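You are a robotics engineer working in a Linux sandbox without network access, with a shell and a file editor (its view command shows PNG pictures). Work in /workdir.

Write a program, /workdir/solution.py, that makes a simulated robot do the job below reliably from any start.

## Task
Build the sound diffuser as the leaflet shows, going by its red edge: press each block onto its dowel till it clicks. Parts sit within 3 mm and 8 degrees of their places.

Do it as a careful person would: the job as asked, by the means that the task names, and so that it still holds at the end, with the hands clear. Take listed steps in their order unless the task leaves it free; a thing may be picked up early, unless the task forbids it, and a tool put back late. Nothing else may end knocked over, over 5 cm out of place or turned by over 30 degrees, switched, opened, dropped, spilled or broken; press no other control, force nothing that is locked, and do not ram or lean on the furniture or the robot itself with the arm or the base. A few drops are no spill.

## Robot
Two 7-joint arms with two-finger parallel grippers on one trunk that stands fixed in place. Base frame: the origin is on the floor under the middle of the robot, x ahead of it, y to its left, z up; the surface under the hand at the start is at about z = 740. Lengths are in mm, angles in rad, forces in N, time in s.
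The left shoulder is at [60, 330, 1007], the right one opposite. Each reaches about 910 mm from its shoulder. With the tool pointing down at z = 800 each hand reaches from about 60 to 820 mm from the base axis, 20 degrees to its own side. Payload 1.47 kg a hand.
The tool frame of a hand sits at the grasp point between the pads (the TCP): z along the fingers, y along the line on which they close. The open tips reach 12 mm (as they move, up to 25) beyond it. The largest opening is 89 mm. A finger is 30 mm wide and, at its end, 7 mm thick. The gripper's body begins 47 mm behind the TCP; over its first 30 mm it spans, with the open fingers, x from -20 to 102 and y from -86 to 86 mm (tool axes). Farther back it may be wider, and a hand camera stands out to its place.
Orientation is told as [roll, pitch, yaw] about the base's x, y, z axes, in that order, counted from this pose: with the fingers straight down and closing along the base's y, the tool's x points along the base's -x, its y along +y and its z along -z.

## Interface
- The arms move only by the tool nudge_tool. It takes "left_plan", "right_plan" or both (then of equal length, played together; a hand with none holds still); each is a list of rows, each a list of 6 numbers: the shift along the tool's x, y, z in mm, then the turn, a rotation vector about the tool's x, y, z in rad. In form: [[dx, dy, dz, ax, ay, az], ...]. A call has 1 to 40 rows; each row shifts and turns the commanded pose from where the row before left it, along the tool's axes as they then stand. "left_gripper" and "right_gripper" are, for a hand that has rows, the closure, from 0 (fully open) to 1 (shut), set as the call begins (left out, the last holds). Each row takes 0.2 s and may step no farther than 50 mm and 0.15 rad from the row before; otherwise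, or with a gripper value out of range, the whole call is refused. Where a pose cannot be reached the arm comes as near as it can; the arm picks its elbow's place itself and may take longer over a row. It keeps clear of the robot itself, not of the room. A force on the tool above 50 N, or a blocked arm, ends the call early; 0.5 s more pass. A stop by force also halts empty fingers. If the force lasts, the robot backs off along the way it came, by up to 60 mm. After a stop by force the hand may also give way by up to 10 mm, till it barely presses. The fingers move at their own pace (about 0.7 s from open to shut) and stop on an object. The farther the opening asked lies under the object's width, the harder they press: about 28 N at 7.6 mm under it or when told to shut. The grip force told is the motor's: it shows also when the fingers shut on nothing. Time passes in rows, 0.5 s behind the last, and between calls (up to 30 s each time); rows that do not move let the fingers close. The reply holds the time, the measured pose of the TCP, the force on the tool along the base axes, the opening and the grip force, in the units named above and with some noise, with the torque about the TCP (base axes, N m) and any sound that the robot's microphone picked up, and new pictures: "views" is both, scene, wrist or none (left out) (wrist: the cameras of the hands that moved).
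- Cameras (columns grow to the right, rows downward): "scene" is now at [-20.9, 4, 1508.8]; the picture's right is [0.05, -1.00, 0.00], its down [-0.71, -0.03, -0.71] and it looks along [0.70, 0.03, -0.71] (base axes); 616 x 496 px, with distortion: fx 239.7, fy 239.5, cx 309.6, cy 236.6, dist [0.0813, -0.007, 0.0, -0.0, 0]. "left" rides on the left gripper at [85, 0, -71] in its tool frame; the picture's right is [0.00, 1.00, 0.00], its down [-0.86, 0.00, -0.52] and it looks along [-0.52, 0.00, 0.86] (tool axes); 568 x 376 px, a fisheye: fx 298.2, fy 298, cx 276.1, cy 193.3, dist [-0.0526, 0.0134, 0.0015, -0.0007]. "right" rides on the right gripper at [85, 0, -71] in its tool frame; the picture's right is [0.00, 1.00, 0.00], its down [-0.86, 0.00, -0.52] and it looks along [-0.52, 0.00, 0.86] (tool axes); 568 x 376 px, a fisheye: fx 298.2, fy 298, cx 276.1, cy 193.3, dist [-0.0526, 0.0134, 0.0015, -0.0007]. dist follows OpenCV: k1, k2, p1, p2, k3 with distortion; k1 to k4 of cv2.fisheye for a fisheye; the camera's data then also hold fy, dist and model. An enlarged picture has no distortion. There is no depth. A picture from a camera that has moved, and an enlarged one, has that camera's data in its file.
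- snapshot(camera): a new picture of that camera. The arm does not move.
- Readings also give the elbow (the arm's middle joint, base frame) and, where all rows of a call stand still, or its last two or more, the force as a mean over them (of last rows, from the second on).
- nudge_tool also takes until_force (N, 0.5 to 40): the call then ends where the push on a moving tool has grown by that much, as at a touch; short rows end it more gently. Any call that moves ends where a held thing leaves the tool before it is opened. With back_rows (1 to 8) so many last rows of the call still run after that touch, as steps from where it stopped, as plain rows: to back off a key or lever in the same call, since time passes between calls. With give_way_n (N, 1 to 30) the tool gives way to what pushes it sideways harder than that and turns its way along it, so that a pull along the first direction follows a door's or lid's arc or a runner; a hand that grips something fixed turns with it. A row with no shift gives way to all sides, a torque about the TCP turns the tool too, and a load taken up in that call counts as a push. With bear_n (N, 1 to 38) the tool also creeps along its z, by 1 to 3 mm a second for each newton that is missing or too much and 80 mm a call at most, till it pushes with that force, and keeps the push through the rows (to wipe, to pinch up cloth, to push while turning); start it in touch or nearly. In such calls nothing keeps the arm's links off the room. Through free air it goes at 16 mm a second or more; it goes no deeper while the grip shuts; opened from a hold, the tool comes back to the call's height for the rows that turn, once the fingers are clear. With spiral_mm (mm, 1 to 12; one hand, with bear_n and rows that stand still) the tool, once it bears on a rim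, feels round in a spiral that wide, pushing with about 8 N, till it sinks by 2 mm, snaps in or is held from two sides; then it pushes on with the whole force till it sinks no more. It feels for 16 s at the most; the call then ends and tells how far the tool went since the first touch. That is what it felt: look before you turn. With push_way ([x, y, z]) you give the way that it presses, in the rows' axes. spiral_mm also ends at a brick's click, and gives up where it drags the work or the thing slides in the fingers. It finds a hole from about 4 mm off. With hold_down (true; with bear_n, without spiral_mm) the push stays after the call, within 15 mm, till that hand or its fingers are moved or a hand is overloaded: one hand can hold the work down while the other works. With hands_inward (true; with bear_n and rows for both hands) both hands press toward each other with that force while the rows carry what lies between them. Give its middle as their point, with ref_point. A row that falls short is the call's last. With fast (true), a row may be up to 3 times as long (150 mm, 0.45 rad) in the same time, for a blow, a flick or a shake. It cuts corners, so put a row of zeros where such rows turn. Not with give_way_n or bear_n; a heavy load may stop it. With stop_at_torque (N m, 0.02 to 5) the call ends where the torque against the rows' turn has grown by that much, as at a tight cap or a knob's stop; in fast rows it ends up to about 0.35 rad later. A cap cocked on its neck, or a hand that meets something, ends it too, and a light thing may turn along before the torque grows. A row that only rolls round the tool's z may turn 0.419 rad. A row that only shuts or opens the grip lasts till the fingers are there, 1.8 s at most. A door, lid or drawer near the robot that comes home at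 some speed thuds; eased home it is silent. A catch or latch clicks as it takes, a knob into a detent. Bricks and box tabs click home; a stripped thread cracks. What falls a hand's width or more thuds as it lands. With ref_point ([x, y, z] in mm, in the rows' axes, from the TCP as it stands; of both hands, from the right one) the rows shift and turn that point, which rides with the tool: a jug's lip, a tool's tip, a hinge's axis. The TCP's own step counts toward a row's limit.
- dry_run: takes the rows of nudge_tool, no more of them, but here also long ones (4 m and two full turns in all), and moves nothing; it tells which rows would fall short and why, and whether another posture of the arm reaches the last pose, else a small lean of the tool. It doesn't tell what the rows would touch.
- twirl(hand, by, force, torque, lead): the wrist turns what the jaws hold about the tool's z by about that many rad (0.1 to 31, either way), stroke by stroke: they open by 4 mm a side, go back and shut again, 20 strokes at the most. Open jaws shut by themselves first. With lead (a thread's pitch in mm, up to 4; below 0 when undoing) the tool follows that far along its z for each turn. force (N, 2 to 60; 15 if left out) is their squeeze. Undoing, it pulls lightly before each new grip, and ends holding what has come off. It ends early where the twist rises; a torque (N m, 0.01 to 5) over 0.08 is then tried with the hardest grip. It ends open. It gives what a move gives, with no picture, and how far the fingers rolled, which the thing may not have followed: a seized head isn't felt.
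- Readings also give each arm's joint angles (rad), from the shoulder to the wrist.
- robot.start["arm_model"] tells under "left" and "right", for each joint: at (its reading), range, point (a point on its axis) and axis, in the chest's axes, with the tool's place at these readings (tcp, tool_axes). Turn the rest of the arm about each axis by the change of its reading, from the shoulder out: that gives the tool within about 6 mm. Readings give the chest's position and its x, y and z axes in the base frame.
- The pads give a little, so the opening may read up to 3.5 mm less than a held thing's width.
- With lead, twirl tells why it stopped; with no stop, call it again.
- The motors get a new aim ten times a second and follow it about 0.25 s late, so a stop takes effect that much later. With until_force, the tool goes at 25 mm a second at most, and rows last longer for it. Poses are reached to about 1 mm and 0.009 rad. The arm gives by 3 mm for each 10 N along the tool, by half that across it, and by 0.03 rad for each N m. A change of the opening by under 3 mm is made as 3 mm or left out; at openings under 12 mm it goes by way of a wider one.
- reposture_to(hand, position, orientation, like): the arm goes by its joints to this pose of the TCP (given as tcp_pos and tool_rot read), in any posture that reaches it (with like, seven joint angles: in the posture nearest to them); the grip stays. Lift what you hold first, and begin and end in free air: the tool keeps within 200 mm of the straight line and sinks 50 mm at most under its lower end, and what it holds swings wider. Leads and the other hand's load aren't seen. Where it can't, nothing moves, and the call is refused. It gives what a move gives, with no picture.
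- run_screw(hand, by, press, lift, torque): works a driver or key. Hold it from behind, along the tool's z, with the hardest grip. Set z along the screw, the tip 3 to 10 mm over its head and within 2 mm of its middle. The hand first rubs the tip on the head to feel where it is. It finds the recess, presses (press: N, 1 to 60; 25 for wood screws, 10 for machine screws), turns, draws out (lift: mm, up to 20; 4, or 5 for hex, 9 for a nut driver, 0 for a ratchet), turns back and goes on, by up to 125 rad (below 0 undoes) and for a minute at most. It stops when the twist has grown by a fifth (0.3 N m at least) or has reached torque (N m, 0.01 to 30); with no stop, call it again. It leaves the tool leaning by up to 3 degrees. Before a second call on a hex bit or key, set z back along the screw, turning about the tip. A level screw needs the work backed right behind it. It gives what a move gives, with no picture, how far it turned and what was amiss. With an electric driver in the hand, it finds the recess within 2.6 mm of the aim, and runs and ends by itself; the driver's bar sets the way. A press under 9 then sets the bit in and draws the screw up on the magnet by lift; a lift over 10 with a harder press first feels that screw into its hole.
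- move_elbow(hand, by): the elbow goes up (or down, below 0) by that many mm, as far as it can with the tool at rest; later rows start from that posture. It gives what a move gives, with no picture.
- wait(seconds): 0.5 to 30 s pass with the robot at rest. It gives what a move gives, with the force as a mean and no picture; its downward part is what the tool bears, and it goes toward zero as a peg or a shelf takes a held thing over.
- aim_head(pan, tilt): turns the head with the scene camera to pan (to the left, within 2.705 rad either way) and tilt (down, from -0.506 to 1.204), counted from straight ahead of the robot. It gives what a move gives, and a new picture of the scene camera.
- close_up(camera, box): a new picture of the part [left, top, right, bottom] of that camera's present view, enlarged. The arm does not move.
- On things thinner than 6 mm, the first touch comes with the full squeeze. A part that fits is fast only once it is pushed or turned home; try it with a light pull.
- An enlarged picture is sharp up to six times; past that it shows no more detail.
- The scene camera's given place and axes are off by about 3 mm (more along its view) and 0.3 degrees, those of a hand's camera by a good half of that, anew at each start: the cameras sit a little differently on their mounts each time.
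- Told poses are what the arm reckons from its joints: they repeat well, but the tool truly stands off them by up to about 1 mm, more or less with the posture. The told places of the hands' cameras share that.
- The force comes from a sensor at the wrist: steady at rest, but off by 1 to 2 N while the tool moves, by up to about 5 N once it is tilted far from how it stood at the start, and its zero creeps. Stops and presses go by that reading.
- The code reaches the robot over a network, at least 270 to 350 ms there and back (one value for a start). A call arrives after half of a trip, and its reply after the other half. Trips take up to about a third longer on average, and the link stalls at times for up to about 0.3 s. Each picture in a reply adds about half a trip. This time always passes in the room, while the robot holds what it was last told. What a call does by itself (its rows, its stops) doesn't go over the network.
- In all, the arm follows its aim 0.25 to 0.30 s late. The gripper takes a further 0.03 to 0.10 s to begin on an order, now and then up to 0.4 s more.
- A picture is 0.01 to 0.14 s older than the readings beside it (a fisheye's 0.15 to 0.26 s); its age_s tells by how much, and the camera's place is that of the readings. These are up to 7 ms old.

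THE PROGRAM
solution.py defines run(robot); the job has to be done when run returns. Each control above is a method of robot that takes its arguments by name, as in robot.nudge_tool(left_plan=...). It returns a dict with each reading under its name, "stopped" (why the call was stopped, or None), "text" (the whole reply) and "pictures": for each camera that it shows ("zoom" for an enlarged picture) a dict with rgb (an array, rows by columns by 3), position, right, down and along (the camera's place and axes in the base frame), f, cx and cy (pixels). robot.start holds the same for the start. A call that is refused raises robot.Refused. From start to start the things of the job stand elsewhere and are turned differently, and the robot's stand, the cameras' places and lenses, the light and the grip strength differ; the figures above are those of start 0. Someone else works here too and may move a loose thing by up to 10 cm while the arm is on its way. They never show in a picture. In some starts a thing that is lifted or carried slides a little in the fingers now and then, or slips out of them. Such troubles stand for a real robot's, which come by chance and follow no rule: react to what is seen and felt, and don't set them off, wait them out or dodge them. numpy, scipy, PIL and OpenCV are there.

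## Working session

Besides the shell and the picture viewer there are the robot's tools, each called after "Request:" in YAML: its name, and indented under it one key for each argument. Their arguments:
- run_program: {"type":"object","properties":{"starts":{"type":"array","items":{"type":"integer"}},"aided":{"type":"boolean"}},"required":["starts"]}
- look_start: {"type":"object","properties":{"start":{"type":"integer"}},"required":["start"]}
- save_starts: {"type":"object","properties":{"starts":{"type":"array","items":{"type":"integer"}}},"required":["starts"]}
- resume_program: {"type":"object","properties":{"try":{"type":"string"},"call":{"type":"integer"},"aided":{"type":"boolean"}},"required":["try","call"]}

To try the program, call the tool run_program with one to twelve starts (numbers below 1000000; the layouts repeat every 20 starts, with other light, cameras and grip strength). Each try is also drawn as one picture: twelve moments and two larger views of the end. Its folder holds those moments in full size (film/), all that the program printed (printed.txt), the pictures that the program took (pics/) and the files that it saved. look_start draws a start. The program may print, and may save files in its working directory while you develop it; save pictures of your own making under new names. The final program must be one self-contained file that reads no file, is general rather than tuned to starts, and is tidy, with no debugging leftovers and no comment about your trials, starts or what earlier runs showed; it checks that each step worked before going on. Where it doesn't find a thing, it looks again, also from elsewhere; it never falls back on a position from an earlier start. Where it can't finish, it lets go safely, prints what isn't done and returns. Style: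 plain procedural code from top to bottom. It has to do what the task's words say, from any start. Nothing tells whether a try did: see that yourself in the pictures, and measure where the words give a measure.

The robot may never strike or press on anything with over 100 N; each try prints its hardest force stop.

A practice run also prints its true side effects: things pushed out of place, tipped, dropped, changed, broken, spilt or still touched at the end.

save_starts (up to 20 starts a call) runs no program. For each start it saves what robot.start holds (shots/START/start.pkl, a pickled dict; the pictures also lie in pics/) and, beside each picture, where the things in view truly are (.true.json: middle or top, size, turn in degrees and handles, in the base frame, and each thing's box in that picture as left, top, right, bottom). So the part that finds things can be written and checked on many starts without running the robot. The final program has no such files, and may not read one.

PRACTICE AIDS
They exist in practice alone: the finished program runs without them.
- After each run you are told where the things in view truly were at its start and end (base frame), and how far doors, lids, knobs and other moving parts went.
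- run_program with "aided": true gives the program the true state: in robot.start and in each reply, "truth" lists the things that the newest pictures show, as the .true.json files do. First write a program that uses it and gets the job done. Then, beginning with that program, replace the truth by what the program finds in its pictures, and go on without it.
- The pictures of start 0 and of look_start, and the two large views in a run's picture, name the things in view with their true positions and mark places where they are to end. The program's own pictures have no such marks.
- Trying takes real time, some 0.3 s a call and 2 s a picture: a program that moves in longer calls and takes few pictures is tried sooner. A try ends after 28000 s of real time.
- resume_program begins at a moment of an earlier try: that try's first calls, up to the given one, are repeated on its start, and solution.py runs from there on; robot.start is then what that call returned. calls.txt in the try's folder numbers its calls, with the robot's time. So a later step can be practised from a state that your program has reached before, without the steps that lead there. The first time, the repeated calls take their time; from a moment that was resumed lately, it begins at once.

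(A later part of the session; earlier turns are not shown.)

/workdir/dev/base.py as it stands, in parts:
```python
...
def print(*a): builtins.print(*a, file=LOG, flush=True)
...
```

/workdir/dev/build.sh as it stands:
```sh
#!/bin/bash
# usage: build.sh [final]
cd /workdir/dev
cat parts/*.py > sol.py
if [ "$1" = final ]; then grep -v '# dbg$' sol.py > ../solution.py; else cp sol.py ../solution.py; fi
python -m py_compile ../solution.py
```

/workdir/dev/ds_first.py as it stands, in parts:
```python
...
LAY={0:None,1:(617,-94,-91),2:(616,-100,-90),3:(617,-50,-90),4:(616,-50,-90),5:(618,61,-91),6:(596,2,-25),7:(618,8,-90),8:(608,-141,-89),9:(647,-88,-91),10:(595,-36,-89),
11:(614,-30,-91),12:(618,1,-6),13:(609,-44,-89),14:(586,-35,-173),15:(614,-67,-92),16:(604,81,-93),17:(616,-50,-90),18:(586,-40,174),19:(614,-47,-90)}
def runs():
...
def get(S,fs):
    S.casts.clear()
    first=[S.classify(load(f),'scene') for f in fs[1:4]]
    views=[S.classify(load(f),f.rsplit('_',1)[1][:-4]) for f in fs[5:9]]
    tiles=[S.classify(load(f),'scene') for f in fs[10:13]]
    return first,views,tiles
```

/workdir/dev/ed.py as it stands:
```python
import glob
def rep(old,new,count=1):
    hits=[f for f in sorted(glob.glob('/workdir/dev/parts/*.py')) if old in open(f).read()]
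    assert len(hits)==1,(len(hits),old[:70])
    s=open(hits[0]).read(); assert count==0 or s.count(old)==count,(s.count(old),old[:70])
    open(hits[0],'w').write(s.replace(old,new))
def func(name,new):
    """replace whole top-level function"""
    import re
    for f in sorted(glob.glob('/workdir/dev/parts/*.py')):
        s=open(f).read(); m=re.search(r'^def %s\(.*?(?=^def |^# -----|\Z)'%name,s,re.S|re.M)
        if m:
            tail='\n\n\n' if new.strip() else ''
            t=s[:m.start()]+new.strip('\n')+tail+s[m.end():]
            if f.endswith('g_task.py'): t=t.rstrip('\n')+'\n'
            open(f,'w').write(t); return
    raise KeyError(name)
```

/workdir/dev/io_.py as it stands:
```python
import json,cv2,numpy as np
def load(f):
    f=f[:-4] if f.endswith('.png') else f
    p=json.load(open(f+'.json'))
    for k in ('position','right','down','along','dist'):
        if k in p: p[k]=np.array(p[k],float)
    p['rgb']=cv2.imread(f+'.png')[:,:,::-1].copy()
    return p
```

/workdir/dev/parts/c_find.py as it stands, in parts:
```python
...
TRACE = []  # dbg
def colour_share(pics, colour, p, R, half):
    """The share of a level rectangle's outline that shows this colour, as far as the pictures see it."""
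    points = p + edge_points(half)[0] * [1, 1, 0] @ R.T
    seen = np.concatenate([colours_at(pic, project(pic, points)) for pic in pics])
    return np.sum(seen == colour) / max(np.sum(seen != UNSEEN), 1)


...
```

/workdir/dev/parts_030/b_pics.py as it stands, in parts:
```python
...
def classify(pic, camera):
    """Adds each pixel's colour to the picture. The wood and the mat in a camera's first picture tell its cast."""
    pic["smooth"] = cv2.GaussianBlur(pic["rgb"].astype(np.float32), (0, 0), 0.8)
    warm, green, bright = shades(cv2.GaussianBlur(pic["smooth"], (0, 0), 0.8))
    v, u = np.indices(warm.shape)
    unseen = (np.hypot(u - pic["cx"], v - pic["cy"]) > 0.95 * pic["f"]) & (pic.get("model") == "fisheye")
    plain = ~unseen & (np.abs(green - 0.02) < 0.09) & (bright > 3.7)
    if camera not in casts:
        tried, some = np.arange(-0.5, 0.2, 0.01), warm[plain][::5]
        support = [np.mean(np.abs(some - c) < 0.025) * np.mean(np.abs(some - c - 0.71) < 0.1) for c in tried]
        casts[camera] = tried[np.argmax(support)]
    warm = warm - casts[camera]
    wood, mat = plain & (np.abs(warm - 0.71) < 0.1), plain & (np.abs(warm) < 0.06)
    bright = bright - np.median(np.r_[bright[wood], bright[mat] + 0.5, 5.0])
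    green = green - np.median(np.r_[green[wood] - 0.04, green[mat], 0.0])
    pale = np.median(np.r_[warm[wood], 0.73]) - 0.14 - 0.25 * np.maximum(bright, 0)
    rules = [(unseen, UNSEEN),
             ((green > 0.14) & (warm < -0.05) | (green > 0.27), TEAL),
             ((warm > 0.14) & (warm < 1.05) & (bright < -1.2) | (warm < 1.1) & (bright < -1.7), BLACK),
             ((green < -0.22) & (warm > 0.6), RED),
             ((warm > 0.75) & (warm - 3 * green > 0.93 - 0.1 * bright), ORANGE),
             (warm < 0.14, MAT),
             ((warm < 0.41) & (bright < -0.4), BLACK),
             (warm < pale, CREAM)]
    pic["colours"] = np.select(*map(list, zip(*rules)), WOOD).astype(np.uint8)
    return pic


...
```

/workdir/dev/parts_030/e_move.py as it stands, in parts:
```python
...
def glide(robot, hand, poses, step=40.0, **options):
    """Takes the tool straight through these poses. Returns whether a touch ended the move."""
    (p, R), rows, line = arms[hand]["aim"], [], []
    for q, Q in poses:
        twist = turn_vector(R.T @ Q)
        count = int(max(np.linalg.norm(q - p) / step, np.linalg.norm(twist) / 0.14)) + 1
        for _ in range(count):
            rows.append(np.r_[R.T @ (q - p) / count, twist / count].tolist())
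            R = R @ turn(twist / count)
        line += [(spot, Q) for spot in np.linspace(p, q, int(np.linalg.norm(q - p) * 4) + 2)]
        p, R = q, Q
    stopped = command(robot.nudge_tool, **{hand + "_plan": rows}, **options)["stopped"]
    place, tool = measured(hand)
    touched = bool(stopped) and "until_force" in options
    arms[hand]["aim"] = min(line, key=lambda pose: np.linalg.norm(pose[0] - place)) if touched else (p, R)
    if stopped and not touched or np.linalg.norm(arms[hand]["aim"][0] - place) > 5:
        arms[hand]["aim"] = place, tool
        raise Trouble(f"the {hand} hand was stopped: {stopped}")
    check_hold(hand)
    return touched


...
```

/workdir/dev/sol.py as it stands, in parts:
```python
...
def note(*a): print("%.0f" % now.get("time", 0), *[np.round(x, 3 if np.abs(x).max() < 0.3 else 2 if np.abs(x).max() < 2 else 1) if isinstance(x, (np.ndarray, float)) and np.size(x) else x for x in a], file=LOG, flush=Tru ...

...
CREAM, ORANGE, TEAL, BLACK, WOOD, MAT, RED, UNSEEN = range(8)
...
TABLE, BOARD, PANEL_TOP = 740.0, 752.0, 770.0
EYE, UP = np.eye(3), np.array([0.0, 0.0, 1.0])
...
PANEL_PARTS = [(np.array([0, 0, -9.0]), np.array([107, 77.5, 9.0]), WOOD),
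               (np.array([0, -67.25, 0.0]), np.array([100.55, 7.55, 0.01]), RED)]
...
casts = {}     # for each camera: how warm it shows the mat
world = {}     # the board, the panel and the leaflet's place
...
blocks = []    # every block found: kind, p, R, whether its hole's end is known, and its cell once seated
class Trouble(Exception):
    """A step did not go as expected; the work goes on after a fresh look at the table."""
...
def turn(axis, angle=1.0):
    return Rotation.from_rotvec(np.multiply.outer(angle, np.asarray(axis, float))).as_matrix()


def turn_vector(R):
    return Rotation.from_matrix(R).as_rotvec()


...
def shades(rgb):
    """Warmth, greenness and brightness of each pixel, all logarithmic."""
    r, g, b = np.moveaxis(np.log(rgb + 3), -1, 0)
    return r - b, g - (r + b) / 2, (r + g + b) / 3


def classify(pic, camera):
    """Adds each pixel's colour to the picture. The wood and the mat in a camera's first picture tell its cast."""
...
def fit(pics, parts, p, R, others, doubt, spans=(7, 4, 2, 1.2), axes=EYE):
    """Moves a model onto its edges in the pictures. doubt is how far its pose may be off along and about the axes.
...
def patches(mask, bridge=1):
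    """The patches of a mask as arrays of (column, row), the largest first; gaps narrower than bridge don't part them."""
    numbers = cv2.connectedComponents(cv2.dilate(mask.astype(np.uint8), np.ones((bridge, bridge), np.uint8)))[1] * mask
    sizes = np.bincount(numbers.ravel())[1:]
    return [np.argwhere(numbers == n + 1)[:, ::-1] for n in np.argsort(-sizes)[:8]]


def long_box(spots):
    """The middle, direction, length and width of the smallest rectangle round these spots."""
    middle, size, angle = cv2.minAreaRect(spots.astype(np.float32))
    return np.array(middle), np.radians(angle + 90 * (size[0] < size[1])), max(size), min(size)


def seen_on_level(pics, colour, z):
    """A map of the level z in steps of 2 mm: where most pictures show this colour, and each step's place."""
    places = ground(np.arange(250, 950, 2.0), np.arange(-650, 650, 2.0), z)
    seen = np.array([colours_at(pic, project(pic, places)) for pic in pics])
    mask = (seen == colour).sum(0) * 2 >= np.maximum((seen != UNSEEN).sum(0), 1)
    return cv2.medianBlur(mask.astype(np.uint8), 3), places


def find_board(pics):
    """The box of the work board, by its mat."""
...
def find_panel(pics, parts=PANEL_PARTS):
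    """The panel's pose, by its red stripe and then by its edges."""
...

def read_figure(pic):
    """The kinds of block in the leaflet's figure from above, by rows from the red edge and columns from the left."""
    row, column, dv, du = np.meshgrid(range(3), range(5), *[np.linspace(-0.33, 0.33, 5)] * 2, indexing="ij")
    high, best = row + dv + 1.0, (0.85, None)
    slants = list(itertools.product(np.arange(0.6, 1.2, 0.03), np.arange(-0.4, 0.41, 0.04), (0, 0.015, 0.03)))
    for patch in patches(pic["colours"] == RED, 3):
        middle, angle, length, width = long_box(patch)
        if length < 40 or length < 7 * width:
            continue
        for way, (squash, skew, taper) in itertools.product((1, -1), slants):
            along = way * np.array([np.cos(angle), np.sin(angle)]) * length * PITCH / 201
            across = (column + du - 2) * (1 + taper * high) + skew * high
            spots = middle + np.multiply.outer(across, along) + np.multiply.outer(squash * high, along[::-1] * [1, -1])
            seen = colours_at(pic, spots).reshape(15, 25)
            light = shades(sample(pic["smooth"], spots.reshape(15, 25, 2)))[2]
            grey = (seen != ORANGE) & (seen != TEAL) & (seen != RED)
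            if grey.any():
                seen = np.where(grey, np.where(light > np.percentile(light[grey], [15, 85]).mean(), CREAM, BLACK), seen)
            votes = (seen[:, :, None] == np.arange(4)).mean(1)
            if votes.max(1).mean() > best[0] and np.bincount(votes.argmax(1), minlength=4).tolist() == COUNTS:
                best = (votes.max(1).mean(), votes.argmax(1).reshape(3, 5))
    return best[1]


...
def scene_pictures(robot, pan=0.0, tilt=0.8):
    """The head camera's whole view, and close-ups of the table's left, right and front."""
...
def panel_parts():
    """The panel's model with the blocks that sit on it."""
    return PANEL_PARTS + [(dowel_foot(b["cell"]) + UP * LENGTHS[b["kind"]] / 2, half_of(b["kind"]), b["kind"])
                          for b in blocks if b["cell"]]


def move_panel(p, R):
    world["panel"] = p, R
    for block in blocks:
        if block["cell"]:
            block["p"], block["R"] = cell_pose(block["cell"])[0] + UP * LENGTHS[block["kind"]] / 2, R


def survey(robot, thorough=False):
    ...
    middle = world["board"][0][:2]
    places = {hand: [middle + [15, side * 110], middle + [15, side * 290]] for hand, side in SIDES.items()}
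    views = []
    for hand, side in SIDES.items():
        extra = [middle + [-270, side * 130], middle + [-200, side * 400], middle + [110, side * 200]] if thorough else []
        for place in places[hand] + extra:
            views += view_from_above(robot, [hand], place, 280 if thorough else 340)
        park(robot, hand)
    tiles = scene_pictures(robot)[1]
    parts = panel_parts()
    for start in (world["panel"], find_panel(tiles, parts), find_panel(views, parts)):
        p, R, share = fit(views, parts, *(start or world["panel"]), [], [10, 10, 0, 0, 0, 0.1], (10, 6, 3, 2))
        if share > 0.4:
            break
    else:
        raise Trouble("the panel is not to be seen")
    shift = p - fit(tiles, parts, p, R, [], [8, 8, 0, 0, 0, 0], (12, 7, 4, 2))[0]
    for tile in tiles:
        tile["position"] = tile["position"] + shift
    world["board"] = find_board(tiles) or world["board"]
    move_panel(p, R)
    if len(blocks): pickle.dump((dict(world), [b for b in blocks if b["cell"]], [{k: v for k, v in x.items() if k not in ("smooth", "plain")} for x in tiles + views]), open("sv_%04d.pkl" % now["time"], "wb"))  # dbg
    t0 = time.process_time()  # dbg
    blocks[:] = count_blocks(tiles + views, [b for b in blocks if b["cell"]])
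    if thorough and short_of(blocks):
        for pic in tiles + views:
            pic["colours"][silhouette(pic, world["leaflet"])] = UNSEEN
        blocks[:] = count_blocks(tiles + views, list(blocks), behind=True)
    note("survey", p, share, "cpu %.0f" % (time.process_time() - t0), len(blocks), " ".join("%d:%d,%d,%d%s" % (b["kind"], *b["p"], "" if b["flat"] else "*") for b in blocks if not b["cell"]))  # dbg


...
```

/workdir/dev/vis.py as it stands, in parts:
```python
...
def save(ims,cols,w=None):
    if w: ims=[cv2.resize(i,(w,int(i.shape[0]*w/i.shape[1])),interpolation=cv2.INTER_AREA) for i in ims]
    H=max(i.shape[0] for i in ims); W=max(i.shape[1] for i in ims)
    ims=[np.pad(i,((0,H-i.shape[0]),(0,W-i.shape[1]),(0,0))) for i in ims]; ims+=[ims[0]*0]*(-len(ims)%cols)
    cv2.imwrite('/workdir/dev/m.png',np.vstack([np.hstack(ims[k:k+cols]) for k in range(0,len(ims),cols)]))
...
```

```bash
cd /workdir/dev && python - <<'EOF'
from ed import *
rep('''    tiles = scene_pictures(robot)[1]
    parts = panel_parts()
    for start in (world["panel"], find_panel(tiles, parts), find_panel(views, parts)):
        p, R, share = fit(views, parts, *(start or world["panel"]), [], [10, 10, 0, 0, 0, 0.1], (10, 6, 3, 2))
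        if share > 0.4:
            break
    else:
        raise Trouble("the panel is not to be seen")
    shift = p - fit(tiles, parts, p, R, [], [8, 8, 0, 0, 0, 0], (12, 7, 4, 2))[0]
    for tile in tiles:
        tile["position"] = tile["position"] + shift
    world["board"] = find_board(tiles) or world["board"]
    move_panel(p, R)
''','''    tiles, parts = scene_pictures(robot)[1], panel_parts()
    panel = find_panel(views, parts, world["panel"]) or find_panel(views, parts, find_panel(tiles, parts))
    if panel is None:
        raise Trouble("the panel is not to be seen")
    shift = panel[0] - (find_panel(tiles, parts, panel) or panel)[0]
    for tile in tiles:
        tile["position"] = tile["position"] + shift * (np.linalg.norm(shift) < 25)
    world["board"] = find_board(tiles) or world["board"]
    move_panel(*panel)
''')
rep('note("survey", p, share,','note("survey", panel[0], shift,')
EOF
cat parts/*.py > sol.py
cat > t_pan2.py <<'EOF'
import sol as S, final_030 as O
from sol import *
from ds_first import *
import sys,time
rng=np.random.default_rng(int(sys.argv[1]))
def spoil(pics,dp,da):
    out=[]
    d,Q=rng.normal(0,dp,3),turn(rng.normal(0,np.radians(da),3))
    for x in pics:
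        M=np.array([x['right'],x['down'],x['along']]).T; N=M@Q
        out.append(dict(x,position=x['position']+M@d,right=N[:,0],down=N[:,1],along=N[:,2]))
    return out
def spoil_head(pics):
    d,Q=rng.normal(0,3,3),turn(rng.normal(0,np.radians(.3),3))
    return [dict(x,position=x['position']+d,right=Q@x['right'],down=Q@x['down'],along=Q@x['along']) for x in pics]
rows=[]
for s,fs in list(runs())[int(sys.argv[1])::2]:
    first,views,tiles=get(S,fs)
    L=LAY[s%20]; a=find_panel(first)
    if L: p,R=np.array([L[0],L[1],770.]),turn(UP,np.radians(L[2]))
    else: p,R=find_panel(views,last=a)
    for k in range(2):
        v,f,t=views,first,tiles
        if k:
            v=spoil(views[:2],1.3,.15)+spoil(views[2:],1.3,.15); ft=spoil_head(first+tiles); f,t=ft[:3],ft[3:]
        t0=time.process_time(); a=find_panel(f); TRACE.clear(); b=find_panel(v,last=a); tr=list(TRACE); c=find_panel(t,last=b); dt=time.process_time()-t0
        if not(a and b and c): print(s,k,'NONE',a is None,b is None,c is None,[np.round(x[2:],2) for x in tr]); continue
        top=max(tr,key=lambda x:x[4]); rival=max([x[4] for x in tr if np.linalg.norm(x[0]-top[0])>4],default=0)
        rows.append((s,k,np.linalg.norm(b[0]-p),np.degrees(np.linalg.norm(turn_vector(b[1].T@R))),np.linalg.norm(a[0]-c[0]),np.linalg.norm(b[0]-c[0]),*top[2:],top[4]-rival,dt))
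np.save('pan%s.npy'%sys.argv[1],np.array(rows))
EOF
export OMP_NUM_THREADS=1 OPENBLAS_NUM_THREADS=1; (python t_pan2.py 0 & python t_pan2.py 1; wait); python - <<'EOF'
import numpy as np
np.set_printoptions(suppress=True,precision=2,linewidth=170)
B=np.vstack([np.load('/workdir/dev/pan%d.npy'%i) for i in (0,1)])
print('start k err deg head1-head2 shift share mat merit margin cpu')
for k in (0,1):
    A=B[B[:,1]==k]; print(len(A))
    print('min',A.min(0)); print('max',A.max(0)); print('mean',A.mean(0))
    print(A[np.argsort(-A[:,2])[:4]]); print(A[np.argsort(A[:,9])[:3]])
EOF
```

```text
start k err deg head1-head2 shift share mat merit margin cpu
78
min [0.   0.   0.   0.   0.   1.01 0.48 0.41 1.34 0.02 0.67]
max [119.     0.     3.62   0.93   3.11  13.01   0.8    0.59   1.99   0.85   1.05]
mean [58.06  0.    1.7   0.22  0.06  5.44  0.65  0.49  1.73  0.52  0.75]
[[ 36.     0.     3.62   0.39   0.     4.9    0.68   0.44   1.69   0.51   0.71]
 [116.     0.     3.57   0.19   0.01   1.5    0.65   0.44   1.69   0.43   0.67]
 [ 64.     0.     3.5    0.05   0.01   6.33   0.48   0.53   1.47   0.47   0.67]
 [  7.     0.     3.48   0.04   0.     5.66   0.67   0.52   1.81   0.64   0.79]]
[[ 49.     0.     2.31   0.09   0.02   8.82   0.61   0.53   1.54   0.02   0.69]
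 [110.     0.     2.     0.79   0.     3.77   0.53   0.42   1.58   0.32   0.69]
 [ 59.     0.     2.26   0.44   0.02  10.42   0.59   0.47   1.69   0.33   0.69]]
78
min [0.   1.   0.28 0.   0.   1.65 0.41 0.41 1.35 0.02 0.65]
max [119.     1.     8.09   1.     2.92  23.91   0.79   0.59   1.95   0.78   0.88]
mean [58.06  1.    2.7   0.27  0.07  9.94  0.6   0.49  1.65  0.37  0.73]
[[  7.     1.     8.09   0.08   0.01   4.09   0.52   0.51   1.58   0.45   0.74]
 [116.     1.     6.95   0.08   0.01   5.42   0.51   0.45   1.48   0.39   0.68]
 [ 74.     1.     6.88   0.13   0.01  10.96   0.47   0.54   1.45   0.07   0.73]
 [ 77.     1.     6.52   0.06   0.02  11.39   0.63   0.42   1.69   0.36   0.71]]
[[107.     1.     6.48   0.     0.    13.82   0.51   0.52   1.59   0.02   0.69]
 [ 32.     1.     2.41   0.1    0.01  13.6    0.52   0.57   1.56   0.02   0.67]
 [ 84.     1.     1.17   0.54   0.01  13.03   0.49   0.47   1.56   0.02   0.74]]
```

```bash
cd /workdir/dev && cat > t_pan3.py <<'EOF'
from sol import *
import sys,glob,pickle
rng=np.random.default_rng(int(sys.argv[1]))
fs=[f for f in sorted(glob.glob('/workdir/runs/02*/sv_*.pkl'))]
fs=[f for f in fs if not(('start40' in f or 'start65' in f) and rng.random()<.7)]
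rows=[]
for n,f in enumerate(fs):
    if n%2!=int(sys.argv[1]): continue
    w,seated,pics=pickle.load(open(f,'rb'))
    for x in pics: x['smooth']=cv2.GaussianBlur(x['rgb'].astype(np.float32),(0,0),.8)
    tiles,views=pics[:3],pics[3:]; blocks[:]=seated; parts=panel_parts(); p,R=w['panel']
    for k,d in enumerate((0,rng.choice([12,39,90]))):
        a=rng.choice(4)*np.pi/2 if d<50 else rng.uniform(0,6.3)
        last=(p+R@[d*np.cos(a),d*np.sin(a),0],R)
        TRACE.clear(); b=find_panel(views,parts,last); tr=list(TRACE); TRACE.clear(); c=b and find_panel(tiles,parts,b); tt=list(TRACE)
        if not(b and c): print(f[14:],d,len(seated),'NONE',b is None,c is None,[np.round(x[2:],2).tolist() for x in (tt if b else tr)]); continue
        top=max(tr,key=lambda x:x[4]); rival=max([x[4] for x in tr if np.linalg.norm(x[0]-top[0])>4],default=0); t2=max(tt,key=lambda x:x[4])
        rows.append((d,len(seated),len(views),np.linalg.norm(b[0]-p),np.linalg.norm(b[0]-c[0]),*top[2:],top[4]-rival,*t2[2:4]))
        if rows[-1][3]>3 or rows[-1][4]>4: print(f[14:],np.round(rows[-1],2).tolist())
np.save('pan%s.npy'%sys.argv[1],np.array(rows))
EOF
export OMP_NUM_THREADS=1 OPENBLAS_NUM_THREADS=1; (python t_pan3.py 0 & python t_pan3.py 1; wait) | cut -c1-250 | head -50; python - <<'EOF'
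import numpy as np
np.set_printoptions(suppress=True,precision=2,linewidth=170)
A=np.vstack([np.load('/workdir/dev/pan%d.npy'%i) for i in (0,1)])
print(len(A),'d seated views err shift share mat merit margin tshare tmat')
print('min',A.min(0)); print('max',A.max(0)); print('mean',A.mean(0)); print(A[np.argsort(A[:,6])[:5]]); print(A[np.argsort(A[:,10])[:5]])
EOF
```

```text
020_start40/sv_3122.pkl 39 14 NONE True True [[0.2, 0.33, 0.54], [0.18, 0.34, 0.52], [0.13, 0.32, 0.45]]
020_start49/sv_0272.pkl [0.0, 3.0, 4.0, 4.65, 4.72, 0.57, 0.6, 1.71, 0.11, 0.92, 0.77]
020_start49/sv_0272.pkl [39.0, 3.0, 4.0, 3.9, 3.97, 0.52, 0.6, 1.67, 0.56, 0.92, 0.77]
020_start49/sv_1338.pkl 39 14 NONE True True [[0.19, 0.3, 0.5], [0.2, 0.32, 0.52], [0.17, 0.29, 0.46], [0.09, 0.11, 0.47], [0.32, 0.0, 0.57]]
021_start60/sv_1081.pkl 90 10 NONE True True [[0.13, -0.04, 0.1], [0.15, -0.01, 0.15], [0.15, -0.04, 0.12]]
021_start60/sv_1311.pkl 90 12 NONE True True [[0.24, 0.08, 0.32], [0.23, 0.06, 0.28], [0.26, 0.06, 0.32]]
021_start60/sv_1556.pkl 90 13 NONE True True [[0.2, 0.22, 0.57], [0.25, 0.19, 0.6], [0.16, 0.16, 0.31]]
021_start60/sv_1734.pkl 90 13 NONE True True [[0.24, 0.06, 0.3], [0.25, 0.07, 0.32], [0.25, 0.06, 0.3]]
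028_start70/sv_1797.pkl [0.0, 11.0, 4.0, 3.06, 3.04, 0.54, 0.49, 1.3, 0.67, 0.86, 0.42]
020_start40/sv_1116.pkl [0.0, 7.0, 4.0, 3.64, 3.67, 0.49, 0.54, 1.38, 0.64, 0.91, 0.53]
020_start40/sv_2081.pkl 90 12 NONE True True [[0.14, 0.02, 0.15], [0.09, 0.04, 0.14], [0.11, -0.04, 0.06]]
020_start40/sv_3022.pkl 90 14 NONE True True [[0.19, 0.04, 0.22], [0.18, 0.04, 0.22], [0.22, 0.07, 0.28]]
020_start42/sv_1034.pkl 39 12 NONE True True [[0.25, 0.33, 0.59], [0.25, 0.36, 0.61], [0.23, 0.32, 0.55]]
025_start61/sv_1278.pkl [39.0, 12.0, 10.0, 37.74, 37.72, 0.36, 0.28, 0.91, 0.21, 0.93, 0.48]
028_start70/sv_1797.pkl [0.0, 11.0, 4.0, 3.06, 3.04, 0.54, 0.49, 1.3, 0.67, 0.86, 0.42]
028_start70/sv_1797.pkl [12.0, 11.0, 4.0, 3.1, 3.08, 0.54, 0.49, 1.31, 0.69, 0.86, 0.42]
325 d seated views err shift share mat merit margin tshare tmat
min [0.   0.   4.   0.   0.   0.36 0.28 0.91 0.1  0.65 0.37]
max [90.   14.   10.   37.74 37.72  0.82  0.7   2.04  1.72  0.98  0.88]
mean [23.1   6.73  6.79  0.31  0.39  0.63  0.55  1.64  0.69  0.89  0.54]
[[39.   12.   10.   37.74 37.72  0.36  0.28  0.91  0.21  0.93  0.48]
 [ 0.    0.    4.    0.01  0.02  0.64  0.45  1.75  0.41  0.75  0.44]
 [12.    0.    4.    0.02  0.04  0.64  0.45  1.75  0.12  0.75  0.44]
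 [39.    0.    4.    0.02  0.04  0.64  0.45  1.75  0.4   0.75  0.44]
 [ 0.    0.    4.    0.01  0.02  0.64  0.45  1.75  0.41  0.75  0.44]]
[[90.   10.    4.    0.01  0.05  0.73  0.54  1.73  0.99  0.87  0.37]
 [ 0.   10.    4.    0.04  0.04  0.73  0.54  1.73  1.    0.87  0.37]
 [39.   10.    4.    0.01  0.05  0.73  0.54  1.73  0.55  0.87  0.37]
 [ 0.   10.    4.    0.04  0.04  0.73  0.54  1.73  1.    0.87  0.37]
 [ 0.   13.    4.    0.02  0.13  0.68  0.51  1.48  0.88  0.87  0.39]]
```

```bash
cd /workdir/dev && python - <<'EOF'
from ed import *
func('find_panel','''
def mat_round(pics, p, R):
    """How much more of the mat shows round a panel at this pose than within it."""
    return colour_share(pics, MAT, p, R, 1.25 * PANEL_PARTS[0][1]) - colour_share(pics, MAT, p, R, 0.8 * PANEL_PARTS[0][1])


def find_panel(pics, parts=PANEL_PARTS, near=()):
    """The panel's pose by its edges, tried on both sides of its red stripe and about the poses in near; or None.

    The table is of the same wood as the panel, so only a pose with the mat round it counts."""
    stripe, stripe_half, _ = PANEL_PARTS[1]
    starts = [(p + aside * R[:, 1], R) for p, R in filter(None, near) for aside in (0, -10, 10)]
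    for some in [pics] + [[pic] for pic in pics]:
        mask, places = seen_on_level(some, RED, PANEL_TOP)
        for patch in patches(mask > 0, 30):
            middle, angle, length, width = long_box(places[patch[:, 1], patch[:, 0], :2])
            if 150 < length < 230 and width < 35:
                starts += [(np.r_[middle, PANEL_TOP] - R @ stripe, R) for R in turn(UP, [angle, angle + np.pi])]
    best, highest = None, 0.0
    for start in [start for start in starts if mat_round(pics, *start) > 0.18]:
        p, R, share = fit(pics, parts, *start, [], [10, 10, 0, 0, 0, 0.1], (12, 7, 4, 2))
        merit = share + mat_round(pics, p, R) + colour_share(pics, RED, p + R @ stripe, R, 0.6 * stripe_half)
        TRACE.append((p, R, share, mat_round(pics, p, R), merit))  # dbg
        if share > 0.3 and merit > highest:
            best, highest = (p, R), merit
    return best
''')
rep('''    panel = find_panel(views, parts, world["panel"]) or find_panel(views, parts, find_panel(tiles, parts))
''','''    panel = find_panel(views, parts, [world["panel"], find_panel(tiles, parts)])
''')
rep('find_panel(tiles, parts, panel) or panel','find_panel(tiles, parts, [panel]) or panel')
s=open('t_pan3.py').read()
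s=s.replace("TRACE.clear(); b=find_panel(views,parts,last);","t0=time.process_time(); h=find_panel(tiles,parts); TRACE.clear(); b=find_panel(views,parts,[last,h]);").replace("find_panel(tiles,parts,b)","find_panel(tiles,parts,[b])").replace("*t2[2:4]))","*t2[2:4],time.process_time()-t0))").replace("enumerate((0,rng.choice([12,39,90])))","enumerate([rng.choice([0,12,39,39,90])] if len(seated)<8 else (0,39,90))")
open('t_pan3.py','w').write(s)
s=open('t_pan2.py').read()
s=s.replace("last=a","near=[a]").replace("last=b","near=[b]")
open('t_pan2.py','w').write(s)
EOF
cat parts/*.py > sol.py
export OMP_NUM_THREADS=1 OPENBLAS_NUM_THREADS=1; (timeout 570 python t_pan3.py 0 & timeout 570 python t_pan3.py 1; wait) | cut -c1-250 | head -50; python - <<'EOF'
import numpy as np
np.set_printoptions(suppress=True,precision=2,linewidth=170)
A=np.vstack([np.load('/workdir/dev/pan%d.npy'%i) for i in (0,1)])
print(len(A),'d seated views err shift share mat merit margin tshare tmat cpu')
print('min',A.min(0)); print('max',A.max(0)); print('mean',A.mean(0)); print(A[np.argsort(A[:,6])[:3]])
EOF
```

```text
325 d seated views err shift share mat merit margin tshare tmat cpu
min [0.   0.   4.   0.   0.   0.36 0.28 0.91 0.1  0.65 0.37]
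max [90.   14.   10.   37.74 37.72  0.82  0.7   2.04  1.72  0.98  0.88]
mean [23.1   6.73  6.79  0.31  0.39  0.63  0.55  1.64  0.69  0.89  0.54]
[[39.   12.   10.   37.74 37.72  0.36  0.28  0.91  0.21  0.93  0.48]
 [ 0.    0.    4.    0.01  0.02  0.64  0.45  1.75  0.41  0.75  0.44]
 [12.    0.    4.    0.02  0.04  0.64  0.45  1.75  0.12  0.75  0.44]]
```

```bash
cd /workdir/dev && rm -f pan0.npy pan1.npy && sed -i 's/        if rows\[-1\]\[3\]>3 or rows\[-1\]\[4\]>4: print(f\[14:\],np.round(rows\[-1\],2).tolist())/        print(f[14:],np.round(rows[-1],2).tolist(),flush=True)/' t_pan3.py && export OMP_NUM_THREADS=1 OPENBLAS_NUM_THREADS=1 && (nohup python t_pan3.py 0 > o0.txt 2>&1 & nohup python t_pan3.py 1 > o1.txt 2>&1 &) ; sleep 100; cat o0.txt o1.txt | cut -c1-150
```

```text
020_start18/sv_0303.pkl [90.0, 4.0, 4.0, 0.03, 0.03, 0.78, 0.55, 1.87, 1.87, 0.89, 0.53, 2.73]
020_start35/sv_0407.pkl [0.0, 3.0, 10.0, 0.0, 0.1, 0.65, 0.55, 1.74, 0.87, 0.89, 0.53, 3.92]
020_start35/sv_0674.pkl [12.0, 4.0, 10.0, 0.01, 0.11, 0.71, 0.59, 1.85, 0.52, 0.89, 0.51, 4.48]
020_start40/sv_0976.pkl [39.0, 6.0, 10.0, 0.15, 0.17, 0.48, 0.56, 1.46, 0.87, 0.92, 0.52, 5.23]
020_start40/sv_1463.pkl [0.0, 8.0, 10.0, 0.08, 0.08, 0.52, 0.53, 1.47, 1.47, 0.92, 0.49, 6.13]
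020_start40/sv_1463.pkl [39.0, 8.0, 10.0, 0.08, 0.08, 0.52, 0.53, 1.47, 0.92, 0.92, 0.49, 6.17]
020_start40/sv_1463.pkl [90.0, 8.0, 10.0, 0.08, 0.08, 0.52, 0.53, 1.47, 1.47, 0.92, 0.49, 4.54]
020_start40/sv_2017.pkl [0.0, 12.0, 4.0, 0.71, 0.65, 0.54, 0.52, 1.35, 1.35, 0.91, 0.58, 6.51]
020_start40/sv_2017.pkl [39.0, 12.0, 4.0, 0.71, 0.65, 0.54, 0.52, 1.35, 0.51, 0.91, 0.58, 6.11]
020_start40/sv_2017.pkl [90.0, 12.0, 4.0, 0.71, 0.65, 0.54, 0.52, 1.35, 1.35, 0.91, 0.58, 5.04]
020_start40/sv_2507.pkl [0.0, 14.0, 4.0, 0.16, 0.44, 0.51, 0.52, 1.33, 1.33, 0.91, 0.59, 6.88]
020_start40/sv_2507.pkl [39.0, 14.0, 4.0, 0.46, 0.33, 0.5, 0.52, 1.32, 0.85, 0.91, 0.59, 5.94]
020_start40/sv_2507.pkl [90.0, 14.0, 4.0, 0.46, 0.33, 0.5, 0.52, 1.32, 1.32, 0.91, 0.59, 5.63]
020_start40/sv_3122.pkl [0.0, 14.0, 10.0, 0.05, 0.06, 0.53, 0.59, 1.4, 1.4, 0.91, 0.59, 9.9]
020_start40/sv_3122.pkl [39.0, 14.0, 10.0, 0.05, 0.06, 0.53, 0.59, 1.4, 0.86, 0.91, 0.59, 10.01]
020_start35/sv_0350.pkl [90.0, 3.0, 4.0, 0.0, 0.07, 0.74, 0.55, 1.91, 1.02, 0.89, 0.53, 2.46]
020_start35/sv_0617.pkl [39.0, 4.0, 4.0, 0.01, 0.09, 0.77, 0.6, 1.99, 0.39, 0.89, 0.51, 3.54]
020_start40/sv_0309.pkl [90.0, 3.0, 10.0, 0.13, 0.12, 0.48, 0.59, 1.57, 0.1, 0.91, 0.58, 2.85]
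020_start40/sv_1116.pkl [39.0, 7.0, 4.0, 3.55, 3.59, 0.49, 0.54, 1.38, 0.17, 0.91, 0.53, 4.41]
020_start40/sv_2081.pkl [0.0, 12.0, 10.0, 0.04, 0.02, 0.57, 0.58, 1.48, 1.48, 0.92, 0.57, 7.81]
020_start40/sv_2081.pkl [39.0, 12.0, 10.0, 0.04, 0.02, 0.57, 0.58, 1.48, 0.65, 0.92, 0.57, 7.92]
020_start40/sv_2081.pkl [90.0, 12.0, 10.0, 0.04, 0.02, 0.57, 0.58, 1.48, 1.48, 0.92, 0.57, 5.69]
020_start40/sv_2916.pkl [0.0, 14.0, 10.0, 0.06, 0.03, 0.5, 0.58, 1.36, 1.36, 0.9, 0.59, 9.41]
020_start40/sv_2916.pkl [39.0, 14.0, 10.0, 0.06, 0.03, 0.5, 0.58, 1.36, 0.87, 0.9, 0.59, 8.84]
020_start40/sv_2916.pkl [90.0, 14.0, 10.0, 0.06, 0.03, 0.5, 0.58, 1.36, 1.36, 0.9, 0.59, 6.25]
020_start40/sv_3022.pkl [0.0, 14.0, 10.0, 0.05, 0.04, 0.54, 0.58, 1.41, 1.41, 0.91, 0.59, 8.11]
020_start40/sv_3022.pkl [39.0, 14.0, 10.0, 0.06, 0.06, 0.54, 0.58, 1.41, 0.89, 0.91, 0.59, 8.43]
020_start40/sv_3022.pkl [90.0, 14.0, 10.0, 0.06, 0.06, 0.54, 0.58, 1.41, 1.41, 0.91, 0.59, 6.21]
020_start42/sv_0087.pkl [39.0, 0.0, 4.0, 0.01, 0.19, 0.61, 0.51, 1.76, 0.28, 0.97, 0.56, 1.64]
020_start42/sv_1034.pkl [0.0, 12.0, 10.0, 0.02, 0.16, 0.79, 0.57, 1.71, 1.71, 0.94, 0.41, 6.68]
020_start42/sv_1034.pkl [39.0, 12.0, 10.0, 0.02, 0.16, 0.79, 0.57, 1.71, 0.8, 0.94, 0.41, 7.09]
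```

```bash
cd /workdir && python - <<'EOF'
import glob,re,numpy as np
np.set_printoptions(suppress=True,precision=2,linewidth=170)
print('run: engage share min/median | grip score p10/median | refresh share p10/median')
for f in sorted(glob.glob('runs/02[0158]_start*/log.txt')):
    L=open(f).read().split('\n')
    num=lambda l:[float(x) for x in re.findall(r'-?\d+\.\d*(?:e-?\d+)?',l)]
    e=[num(l)[-1] for l in L if re.match(r'\d+ +panel ',l)]
    g=[num(l)[-2] for l in L if re.match(r'\d+ +grip ',l)]
    r=[num(l)[-3] for l in L if re.match(r'\d+ +refresh ',l)]
    if e and g and r: print(f[5:-8],np.array([min(e),np.median(e)]),np.percentile(g,[10,50]),np.percentile(r,[0,10,50]))
EOF
grep -n -i "force\|stop" runs/032_start111/calls.txt | head; grep -m3 " grip " runs/028_start69/log.txt
```

```text
run: engage share min/median | grip score p10/median | refresh share p10/median
020_start18 [0.81 0.91] [0.9  0.97] [0.13 0.59 1.  ]
020_start35 [0.82 0.88] [0.92 0.98] [0.4  0.87 1.  ]
020_start36 [0.8  0.87] [0.89 0.97] [0.45 0.7  1.  ]
020_start40 [0.68 0.87] [0.88 0.96] [0.36 0.88 1.  ]
020_start42 [0.77 0.87] [0.86 0.96] [0.38 0.7  0.98]
020_start46 [0.75 0.87] [0.88 0.96] [0.34 0.78 1.  ]
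020_start49 [0.72 0.87] [0.89 0.97] [0.06 0.5  0.99]
020_start52 [0.76 0.9 ] [0.91 0.97] [0.16 0.79 1.  ]
020_start59 [0.71 0.88] [0.92 0.97] [0.46 0.77 1.  ]
020_start64 [0.72 0.86] [0.89 0.98] [0.4  0.78 1.  ]
021_start60 [0.77 0.88] [0.88 0.97] [0.12 0.64 0.99]
025_start61 [0.78 0.87] [0.89 0.97] [0.32 0.78 1.  ]
025_start63 [0.73 0.87] [0.89 0.96] [0.36 0.82 1.  ]
025_start67 [0.72 0.87] [0.89 0.96] [0.44 0.63 0.98]
025_start71 [0.82 0.9 ] [0.94 0.98] [0.06 0.44 1.  ]
028_start69 [0.75 0.89] [0.9  0.97] [0.06 0.56 1.  ]
028_start70 [0.78 0.87] [0.89 0.97] [0.26 0.78 1.  ]
028_start73 [0.74 0.86] [0.9  0.97] [0.36 0.85 1.  ]
028_start74 [0.82 0.89] [0.91 0.98] [0.04 0.69 1.  ]
028_start75 [0.71 0.88] [0.91 0.97] [0.04 0.6  0.99]
028_start76 [0.81 0.86] [0.9  0.96] [0.28 0.69 0.99]
028_start77 [0.71 0.85] [0.9  0.97] [0.42 0.69 1.  ]
028_start84 [0.69 0.87] [0.91 0.98] [0.48 0.82 1.  ]
028_start85 [0.8  0.84] [0.89 0.96] [0.07 0.78 1.  ]
028_start87 [0.73 0.88] [0.88 0.96] [0.44 0.72 1.  ]
65    grip [-1.13 -0.15  0.79] [-0.013] 0.99 38.0
72    grip [ 0.11  0.44 -0.43] [0.023] 0.91 38.0
87    grip [0. 0. 0.] [0.] 0.8 38.0
```

```bash
cd /workdir/dev && cat > t_leaf.py <<'EOF'
import sol as S, inspect
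from sol import *
from ds_first import *
src=inspect.getsource(S.read_figure).replace('return best[1]','return best').replace('def read_figure','def rf')
exec(src,S.__dict__)
PAT=np.array([[2,1,0,3,1],[1,0,3,0,2],[2,3,1,2,3]])
rows=[]
for s,fs in runs():
    casts.clear(); first=[classify(load(f),'scene') for f in fs[1:4]]
    mask,_=seen_on_level(first,MAT,BOARD); sh=cv2.blur(mask.astype(np.float32),(361,141)).max()
    sc,fig=S.rf(classify(load(fs[4]),'scene'))
    rows.append((s,sh,sc,fig is not None and (fig==PAT).all(),casts['scene']))
A=np.array(rows,float); print(len(A),A.min(0).round(2),A.mean(0).round(2),A.max(0).round(2)); print(A[np.argsort(A[:,2])[:5]].round(3))
EOF
OMP_NUM_THREADS=1 timeout 570 python t_leaf.py
```

```text
78 [ 0.    0.44  1.    1.   -0.46] [58.06  0.5   1.    1.   -0.19] [119.     0.58   1.     1.    -0.07]
[[119.      0.472   1.      1.     -0.2  ]
 [118.      0.536   1.      1.     -0.22 ]
 [117.      0.505   1.      1.     -0.27 ]
 [116.      0.451   1.      1.     -0.18 ]
 [115.      0.503   1.      1.     -0.19 ]]
```

```bash
cd /workdir/dev && cat > t_cast.py <<'EOF'
from sol import *
from ds_first import *
np.set_printoptions(suppress=True,precision=2,linewidth=170)
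def cast(pic,lo,hi):
    sm=cv2.GaussianBlur(pic["rgb"].astype(np.float32), (0, 0), 0.8)
    warm, green, bright = shades(cv2.GaussianBlur(sm, (0, 0), 0.8))
    v, u = np.indices(warm.shape)
    unseen = (np.hypot(u - pic["cx"], v - pic["cy"]) > 0.95 * pic["f"]) & (pic.get("model") == "fisheye")
    plain = ~unseen & (np.abs(green - 0.02) < 0.09) & (bright > 3.7)
    tried, some = np.arange(lo, hi, 0.01), warm[plain][::5]
    sup = np.array([np.mean(np.abs(some - c) < 0.025) * np.mean(np.abs(some - c - 0.71) < 0.1) for c in tried])
    c=tried[sup.argmax()]; mat=~unseen&(np.abs(warm-c)<.05)&(bright>3.7); wood=~unseen&(np.abs(warm-c-.71)<.1)&(bright>3.7)
    return c, sup[np.abs(tried-c)>.15].max()/sup.max(), np.median(green[mat]), np.median(green[wood]), np.median(bright[mat])
A=[]
for s,fs in runs():
    for k,i in enumerate((1,5,7)): A.append((s,k,*cast(load(fs[i]),-.8,.4)))
A=np.array(A); print('start cam cast rival greenMat greenWood brightMat')
for k in range(3):
    B=A[A[:,1]==k]; print(k,'min',B.min(0),'max',B.max(0),'std',B.std(0)[2:]); print('  ',np.sort(B[:,2])[[0,1,2,3,-4,-3,-2,-1]], B[np.argsort(B[:,2])[:3],0])
EOF
OMP_NUM_THREADS=1 timeout 570 python t_cast.py; wc -l o0.txt o1.txt; ls pan?.npy
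```

```text
start cam cast rival greenMat greenWood brightMat
0 min [ 0.    0.   -0.46  0.01 -0.04  0.    4.06] max [119.     0.    -0.07   0.04   0.04   0.07   4.75] std [0.08 0.01 0.01 0.01 0.12]
   [-0.46 -0.34 -0.34 -0.31 -0.09 -0.08 -0.07 -0.07] [13. 68. 64.]
1 min [ 0.    1.   -0.36  0.01 -0.03 -0.    4.2 ] max [119.     1.    -0.04   0.02   0.04   0.07   4.81] std [0.07 0.   0.01 0.02 0.13]
   [-0.36 -0.33 -0.32 -0.31 -0.09 -0.08 -0.05 -0.04] [ 64. 119.  12.]
2 min [ 0.    2.   -0.34  0.01 -0.02  0.01  4.19] max [119.     2.     0.01   0.03   0.04   0.07   4.79] std [0.07 0.   0.01 0.01 0.13]
   [-0.34 -0.34 -0.32 -0.31 -0.06 -0.04  0.    0.01] [12. 64.  3.]
  45 o0.txt
  45 o1.txt
  90 totalls: cannot access 'pan?.npy': No such file or directory
```

```bash
cd /workdir/dev && python - <<'EOF'
from ed import *
rep('np.arange(-0.5, 0.2, 0.01)','np.arange(-0.8, 0.4, 0.01)')
rep('''raise Trouble(f"the {hand} hand was stopped: {stopped}")''','''raise Trouble(f"the {hand} hand fell short: {stopped or 'it did not reach its aim'}")''')
EOF
sleep 540; wc -l o0.txt o1.txt
```

```text
  138 o0.txt
  138 o1.txt
  276 total
```

```bash
cd /workdir/dev && while pgrep -f t_pan3 >/dev/null; do sleep 5; done; grep -h NONE o0.txt o1.txt | cut -c1-200; python - <<'EOF'
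import numpy as np
np.set_printoptions(suppress=True,precision=2,linewidth=170)
A=np.vstack([np.load('/workdir/dev/pan%d.npy'%i) for i in (0,1)])
print(len(A),'d seated views err shift share mat merit margin tshare tmat cpu')
print('min',A.min(0)); print('max',A.max(0)); print('mean',A.mean(0)); print(A[np.argsort(-A[:,3])[:5]])
EOF
```

```text
315 d seated views err shift share mat merit margin tshare tmat cpu
min [0.   0.   4.   0.   0.   0.47 0.45 1.29 0.08 0.66 0.37 1.05]
max [90.   14.   10.    4.65  4.72  0.82  0.7   2.03  2.03  0.98  0.88 15.6 ]
mean [41.28  9.1   6.9   0.21  0.27  0.64  0.55  1.59  0.9   0.9   0.52  5.63]
[[90.    3.    4.    4.65  4.72  0.57  0.6   1.72  0.11  0.92  0.77  2.16]
 [39.    7.    4.    3.55  3.59  0.49  0.54  1.38  0.17  0.91  0.53  4.41]
 [ 0.   11.    4.    3.06  3.04  0.54  0.49  1.3   0.22  0.86  0.42  5.43]
 [ 0.   11.    4.    3.06  3.04  0.54  0.49  1.3   0.22  0.86  0.42  4.79]
 [39.   11.    4.    3.05  3.03  0.53  0.49  1.29  0.21  0.86  0.42  4.93]]
```

```bash
cd /workdir/dev && cat parts/*.py > sol.py && rm -f pan?.npy && export OMP_NUM_THREADS=1 OPENBLAS_NUM_THREADS=1; (timeout 500 python t_pan2.py 0 & timeout 500 python t_pan2.py 1; wait); python - <<'EOF'
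import numpy as np
np.set_printoptions(suppress=True,precision=2,linewidth=170)
B=np.vstack([np.load('/workdir/dev/pan%d.npy'%i) for i in (0,1)])
print('start k err deg head1-head2 shift share mat merit margin cpu')
for k in (0,1):
    A=B[B[:,1]==k]; print(len(A)); print('min',A.min(0)); print('max',A.max(0))
EOF
./build.sh final && python lint.py; diff final_030.py ../solution.py; md5sum ../solution.py; cp ../solution.py final_033.py; cp -r parts parts_033
```

```text
start k err deg head1-head2 shift share mat merit margin cpu
78
min [0.   0.   0.   0.   0.   1.01 0.48 0.41 1.34 0.02 1.12]
max [119.     0.     3.57   0.88   3.12  13.01   0.79   0.59   1.99   1.97   2.02]
78
min [0.   1.   0.28 0.   0.   1.65 0.41 0.41 1.35 0.   1.03]
max [119.     1.     8.09   1.     0.9   23.91   0.79   0.59   1.95   1.83   2.12]
unused top ['run']
1532 lines; over 130: []
[]
179c179
<         tried, some = np.arange(-0.5, 0.2, 0.01), warm[plain][::5]
---
>         tried, some = np.arange(-0.8, 0.4, 0.01), warm[plain][::5]
310,320c310,340
< def find_panel(pics, parts=PANEL_PARTS):
<     """The panel's pose, by its red stripe and then by its edges."""
<     best = (None, None, 0.4)
<     mask, places = seen_on_level(pics, RED, PANEL_TOP)
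<     for patch in patches(mask > 0, 30):
<         middle, angle, length, width = long_box(places[patch[:, 1], patch[:, 0], :2])
<         if 150 < length < 230 and width < 35:
<             for R in turn(UP, [angle, angle + np.pi]):
<                 p = np.r_[middle, PANEL_TOP] - R @ PANEL_PARTS[1][0]
<                 best = max(best, fit(pics, parts, p, R, [], [10, 10, 0, 0, 0, 0.1], (12, 7, 4, 2)), key=lambda f: f[2])
<     return None if best[0] is None else best[:2]
---
> def colour_share(pics, colour, p, R, half):
>     """The share of a level rectangle's outline that shows this colour, as far as the pictures see it."""
>     points = p + edge_points(half)[0] * [1, 1, 0] @ R.T
>     seen = np.concatenate([colours_at(pic, project(pic, points)) for pic in pics])
>     return np.sum(seen == colour) / max(np.sum(seen != UNSEEN), 1)
> 
> 
> def mat_round(pics, p, R):
>     """How much more of the mat shows round a panel at this pose than within it."""
>     return colour_share(pics, MAT, p, R, 1.25 * PANEL_PARTS[0][1]) - colour_share(pics, MAT, p, R, 0.8 * PANEL_PARTS[0][1])
> 
> 
> def find_panel(pics, parts=PANEL_PARTS, near=()):
>     """The panel's pose by its edges, tried on both sides of its red stripe and about the poses in near; or None.
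> 
>     The table is of the same wood as the panel, so only a pose with the mat round it counts."""
>     stripe, stripe_half, _ = PANEL_PARTS[1]
>     starts = [(p + aside * R[:, 1], R) for p, R in filter(None, near) for aside in (0, -10, 10)]
>     for some in [pics] + [[pic] for pic in pics]:
>         mask, places = seen_on_level(some, RED, PANEL_TOP)
>         for patch in patches(mask > 0, 30):
>             middle, angle, length, width = long_box(places[patch[:, 1], patch[:, 0], :2])
>             if 150 < length < 230 and width < 35:
>                 starts += [(np.r_[middle, PANEL_TOP] - R @ stripe, R) for R in turn(UP, [angle, angle + np.pi])]
>     best, highest = None, 0.0
>     for start in [start for start in starts if mat_round(pics, *start) > 0.18]:
>         p, R, share = fit(pics, parts, *start, [], [10, 10, 0, 0, 0, 0.1], (12, 7, 4, 2))
>         merit = share + mat_round(pics, p, R) + colour_share(pics, RED, p + R @ stripe, R, 0.6 * stripe_half)
>         if share > 0.3 and merit > highest:
>             best, highest = (p, R), merit
>     return best
877c897
<         raise Trouble(f"the {hand} hand was stopped: {stopped}")
---
>         raise Trouble(f"the {hand} hand fell short: {stopped or 'it did not reach its aim'}")
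1097,1103c1117,1119
<     tiles = scene_pictures(robot)[1]
<     parts = panel_parts()
<     for start in (world["panel"], find_panel(tiles, parts), find_panel(views, parts)):
<         p, R, share = fit(views, parts, *(start or world["panel"]), [], [10, 10, 0, 0, 0, 0.1], (10, 6, 3, 2))
<         if share > 0.4:
<             break
<     else:
---
>     tiles, parts = scene_pictures(robot)[1], panel_parts()
>     panel = find_panel(views, parts, [world["panel"], find_panel(tiles, parts)])
>     if panel is None:
1105c1121
<     shift = p - fit(tiles, parts, p, R, [], [8, 8, 0, 0, 0, 0], (12, 7, 4, 2))[0]
---
>     shift = panel[0] - (find_panel(tiles, parts, [panel]) or panel)[0]
1107c1123
<         tile["position"] = tile["position"] + shift
---
>         tile["position"] = tile["position"] + shift * (np.linalg.norm(shift) < 25)
1109c1125
<     move_panel(p, R)
---
>     move_panel(*panel)
c88c15782b546a85bf3dd7dda18f7cf0  ../solution.py
```

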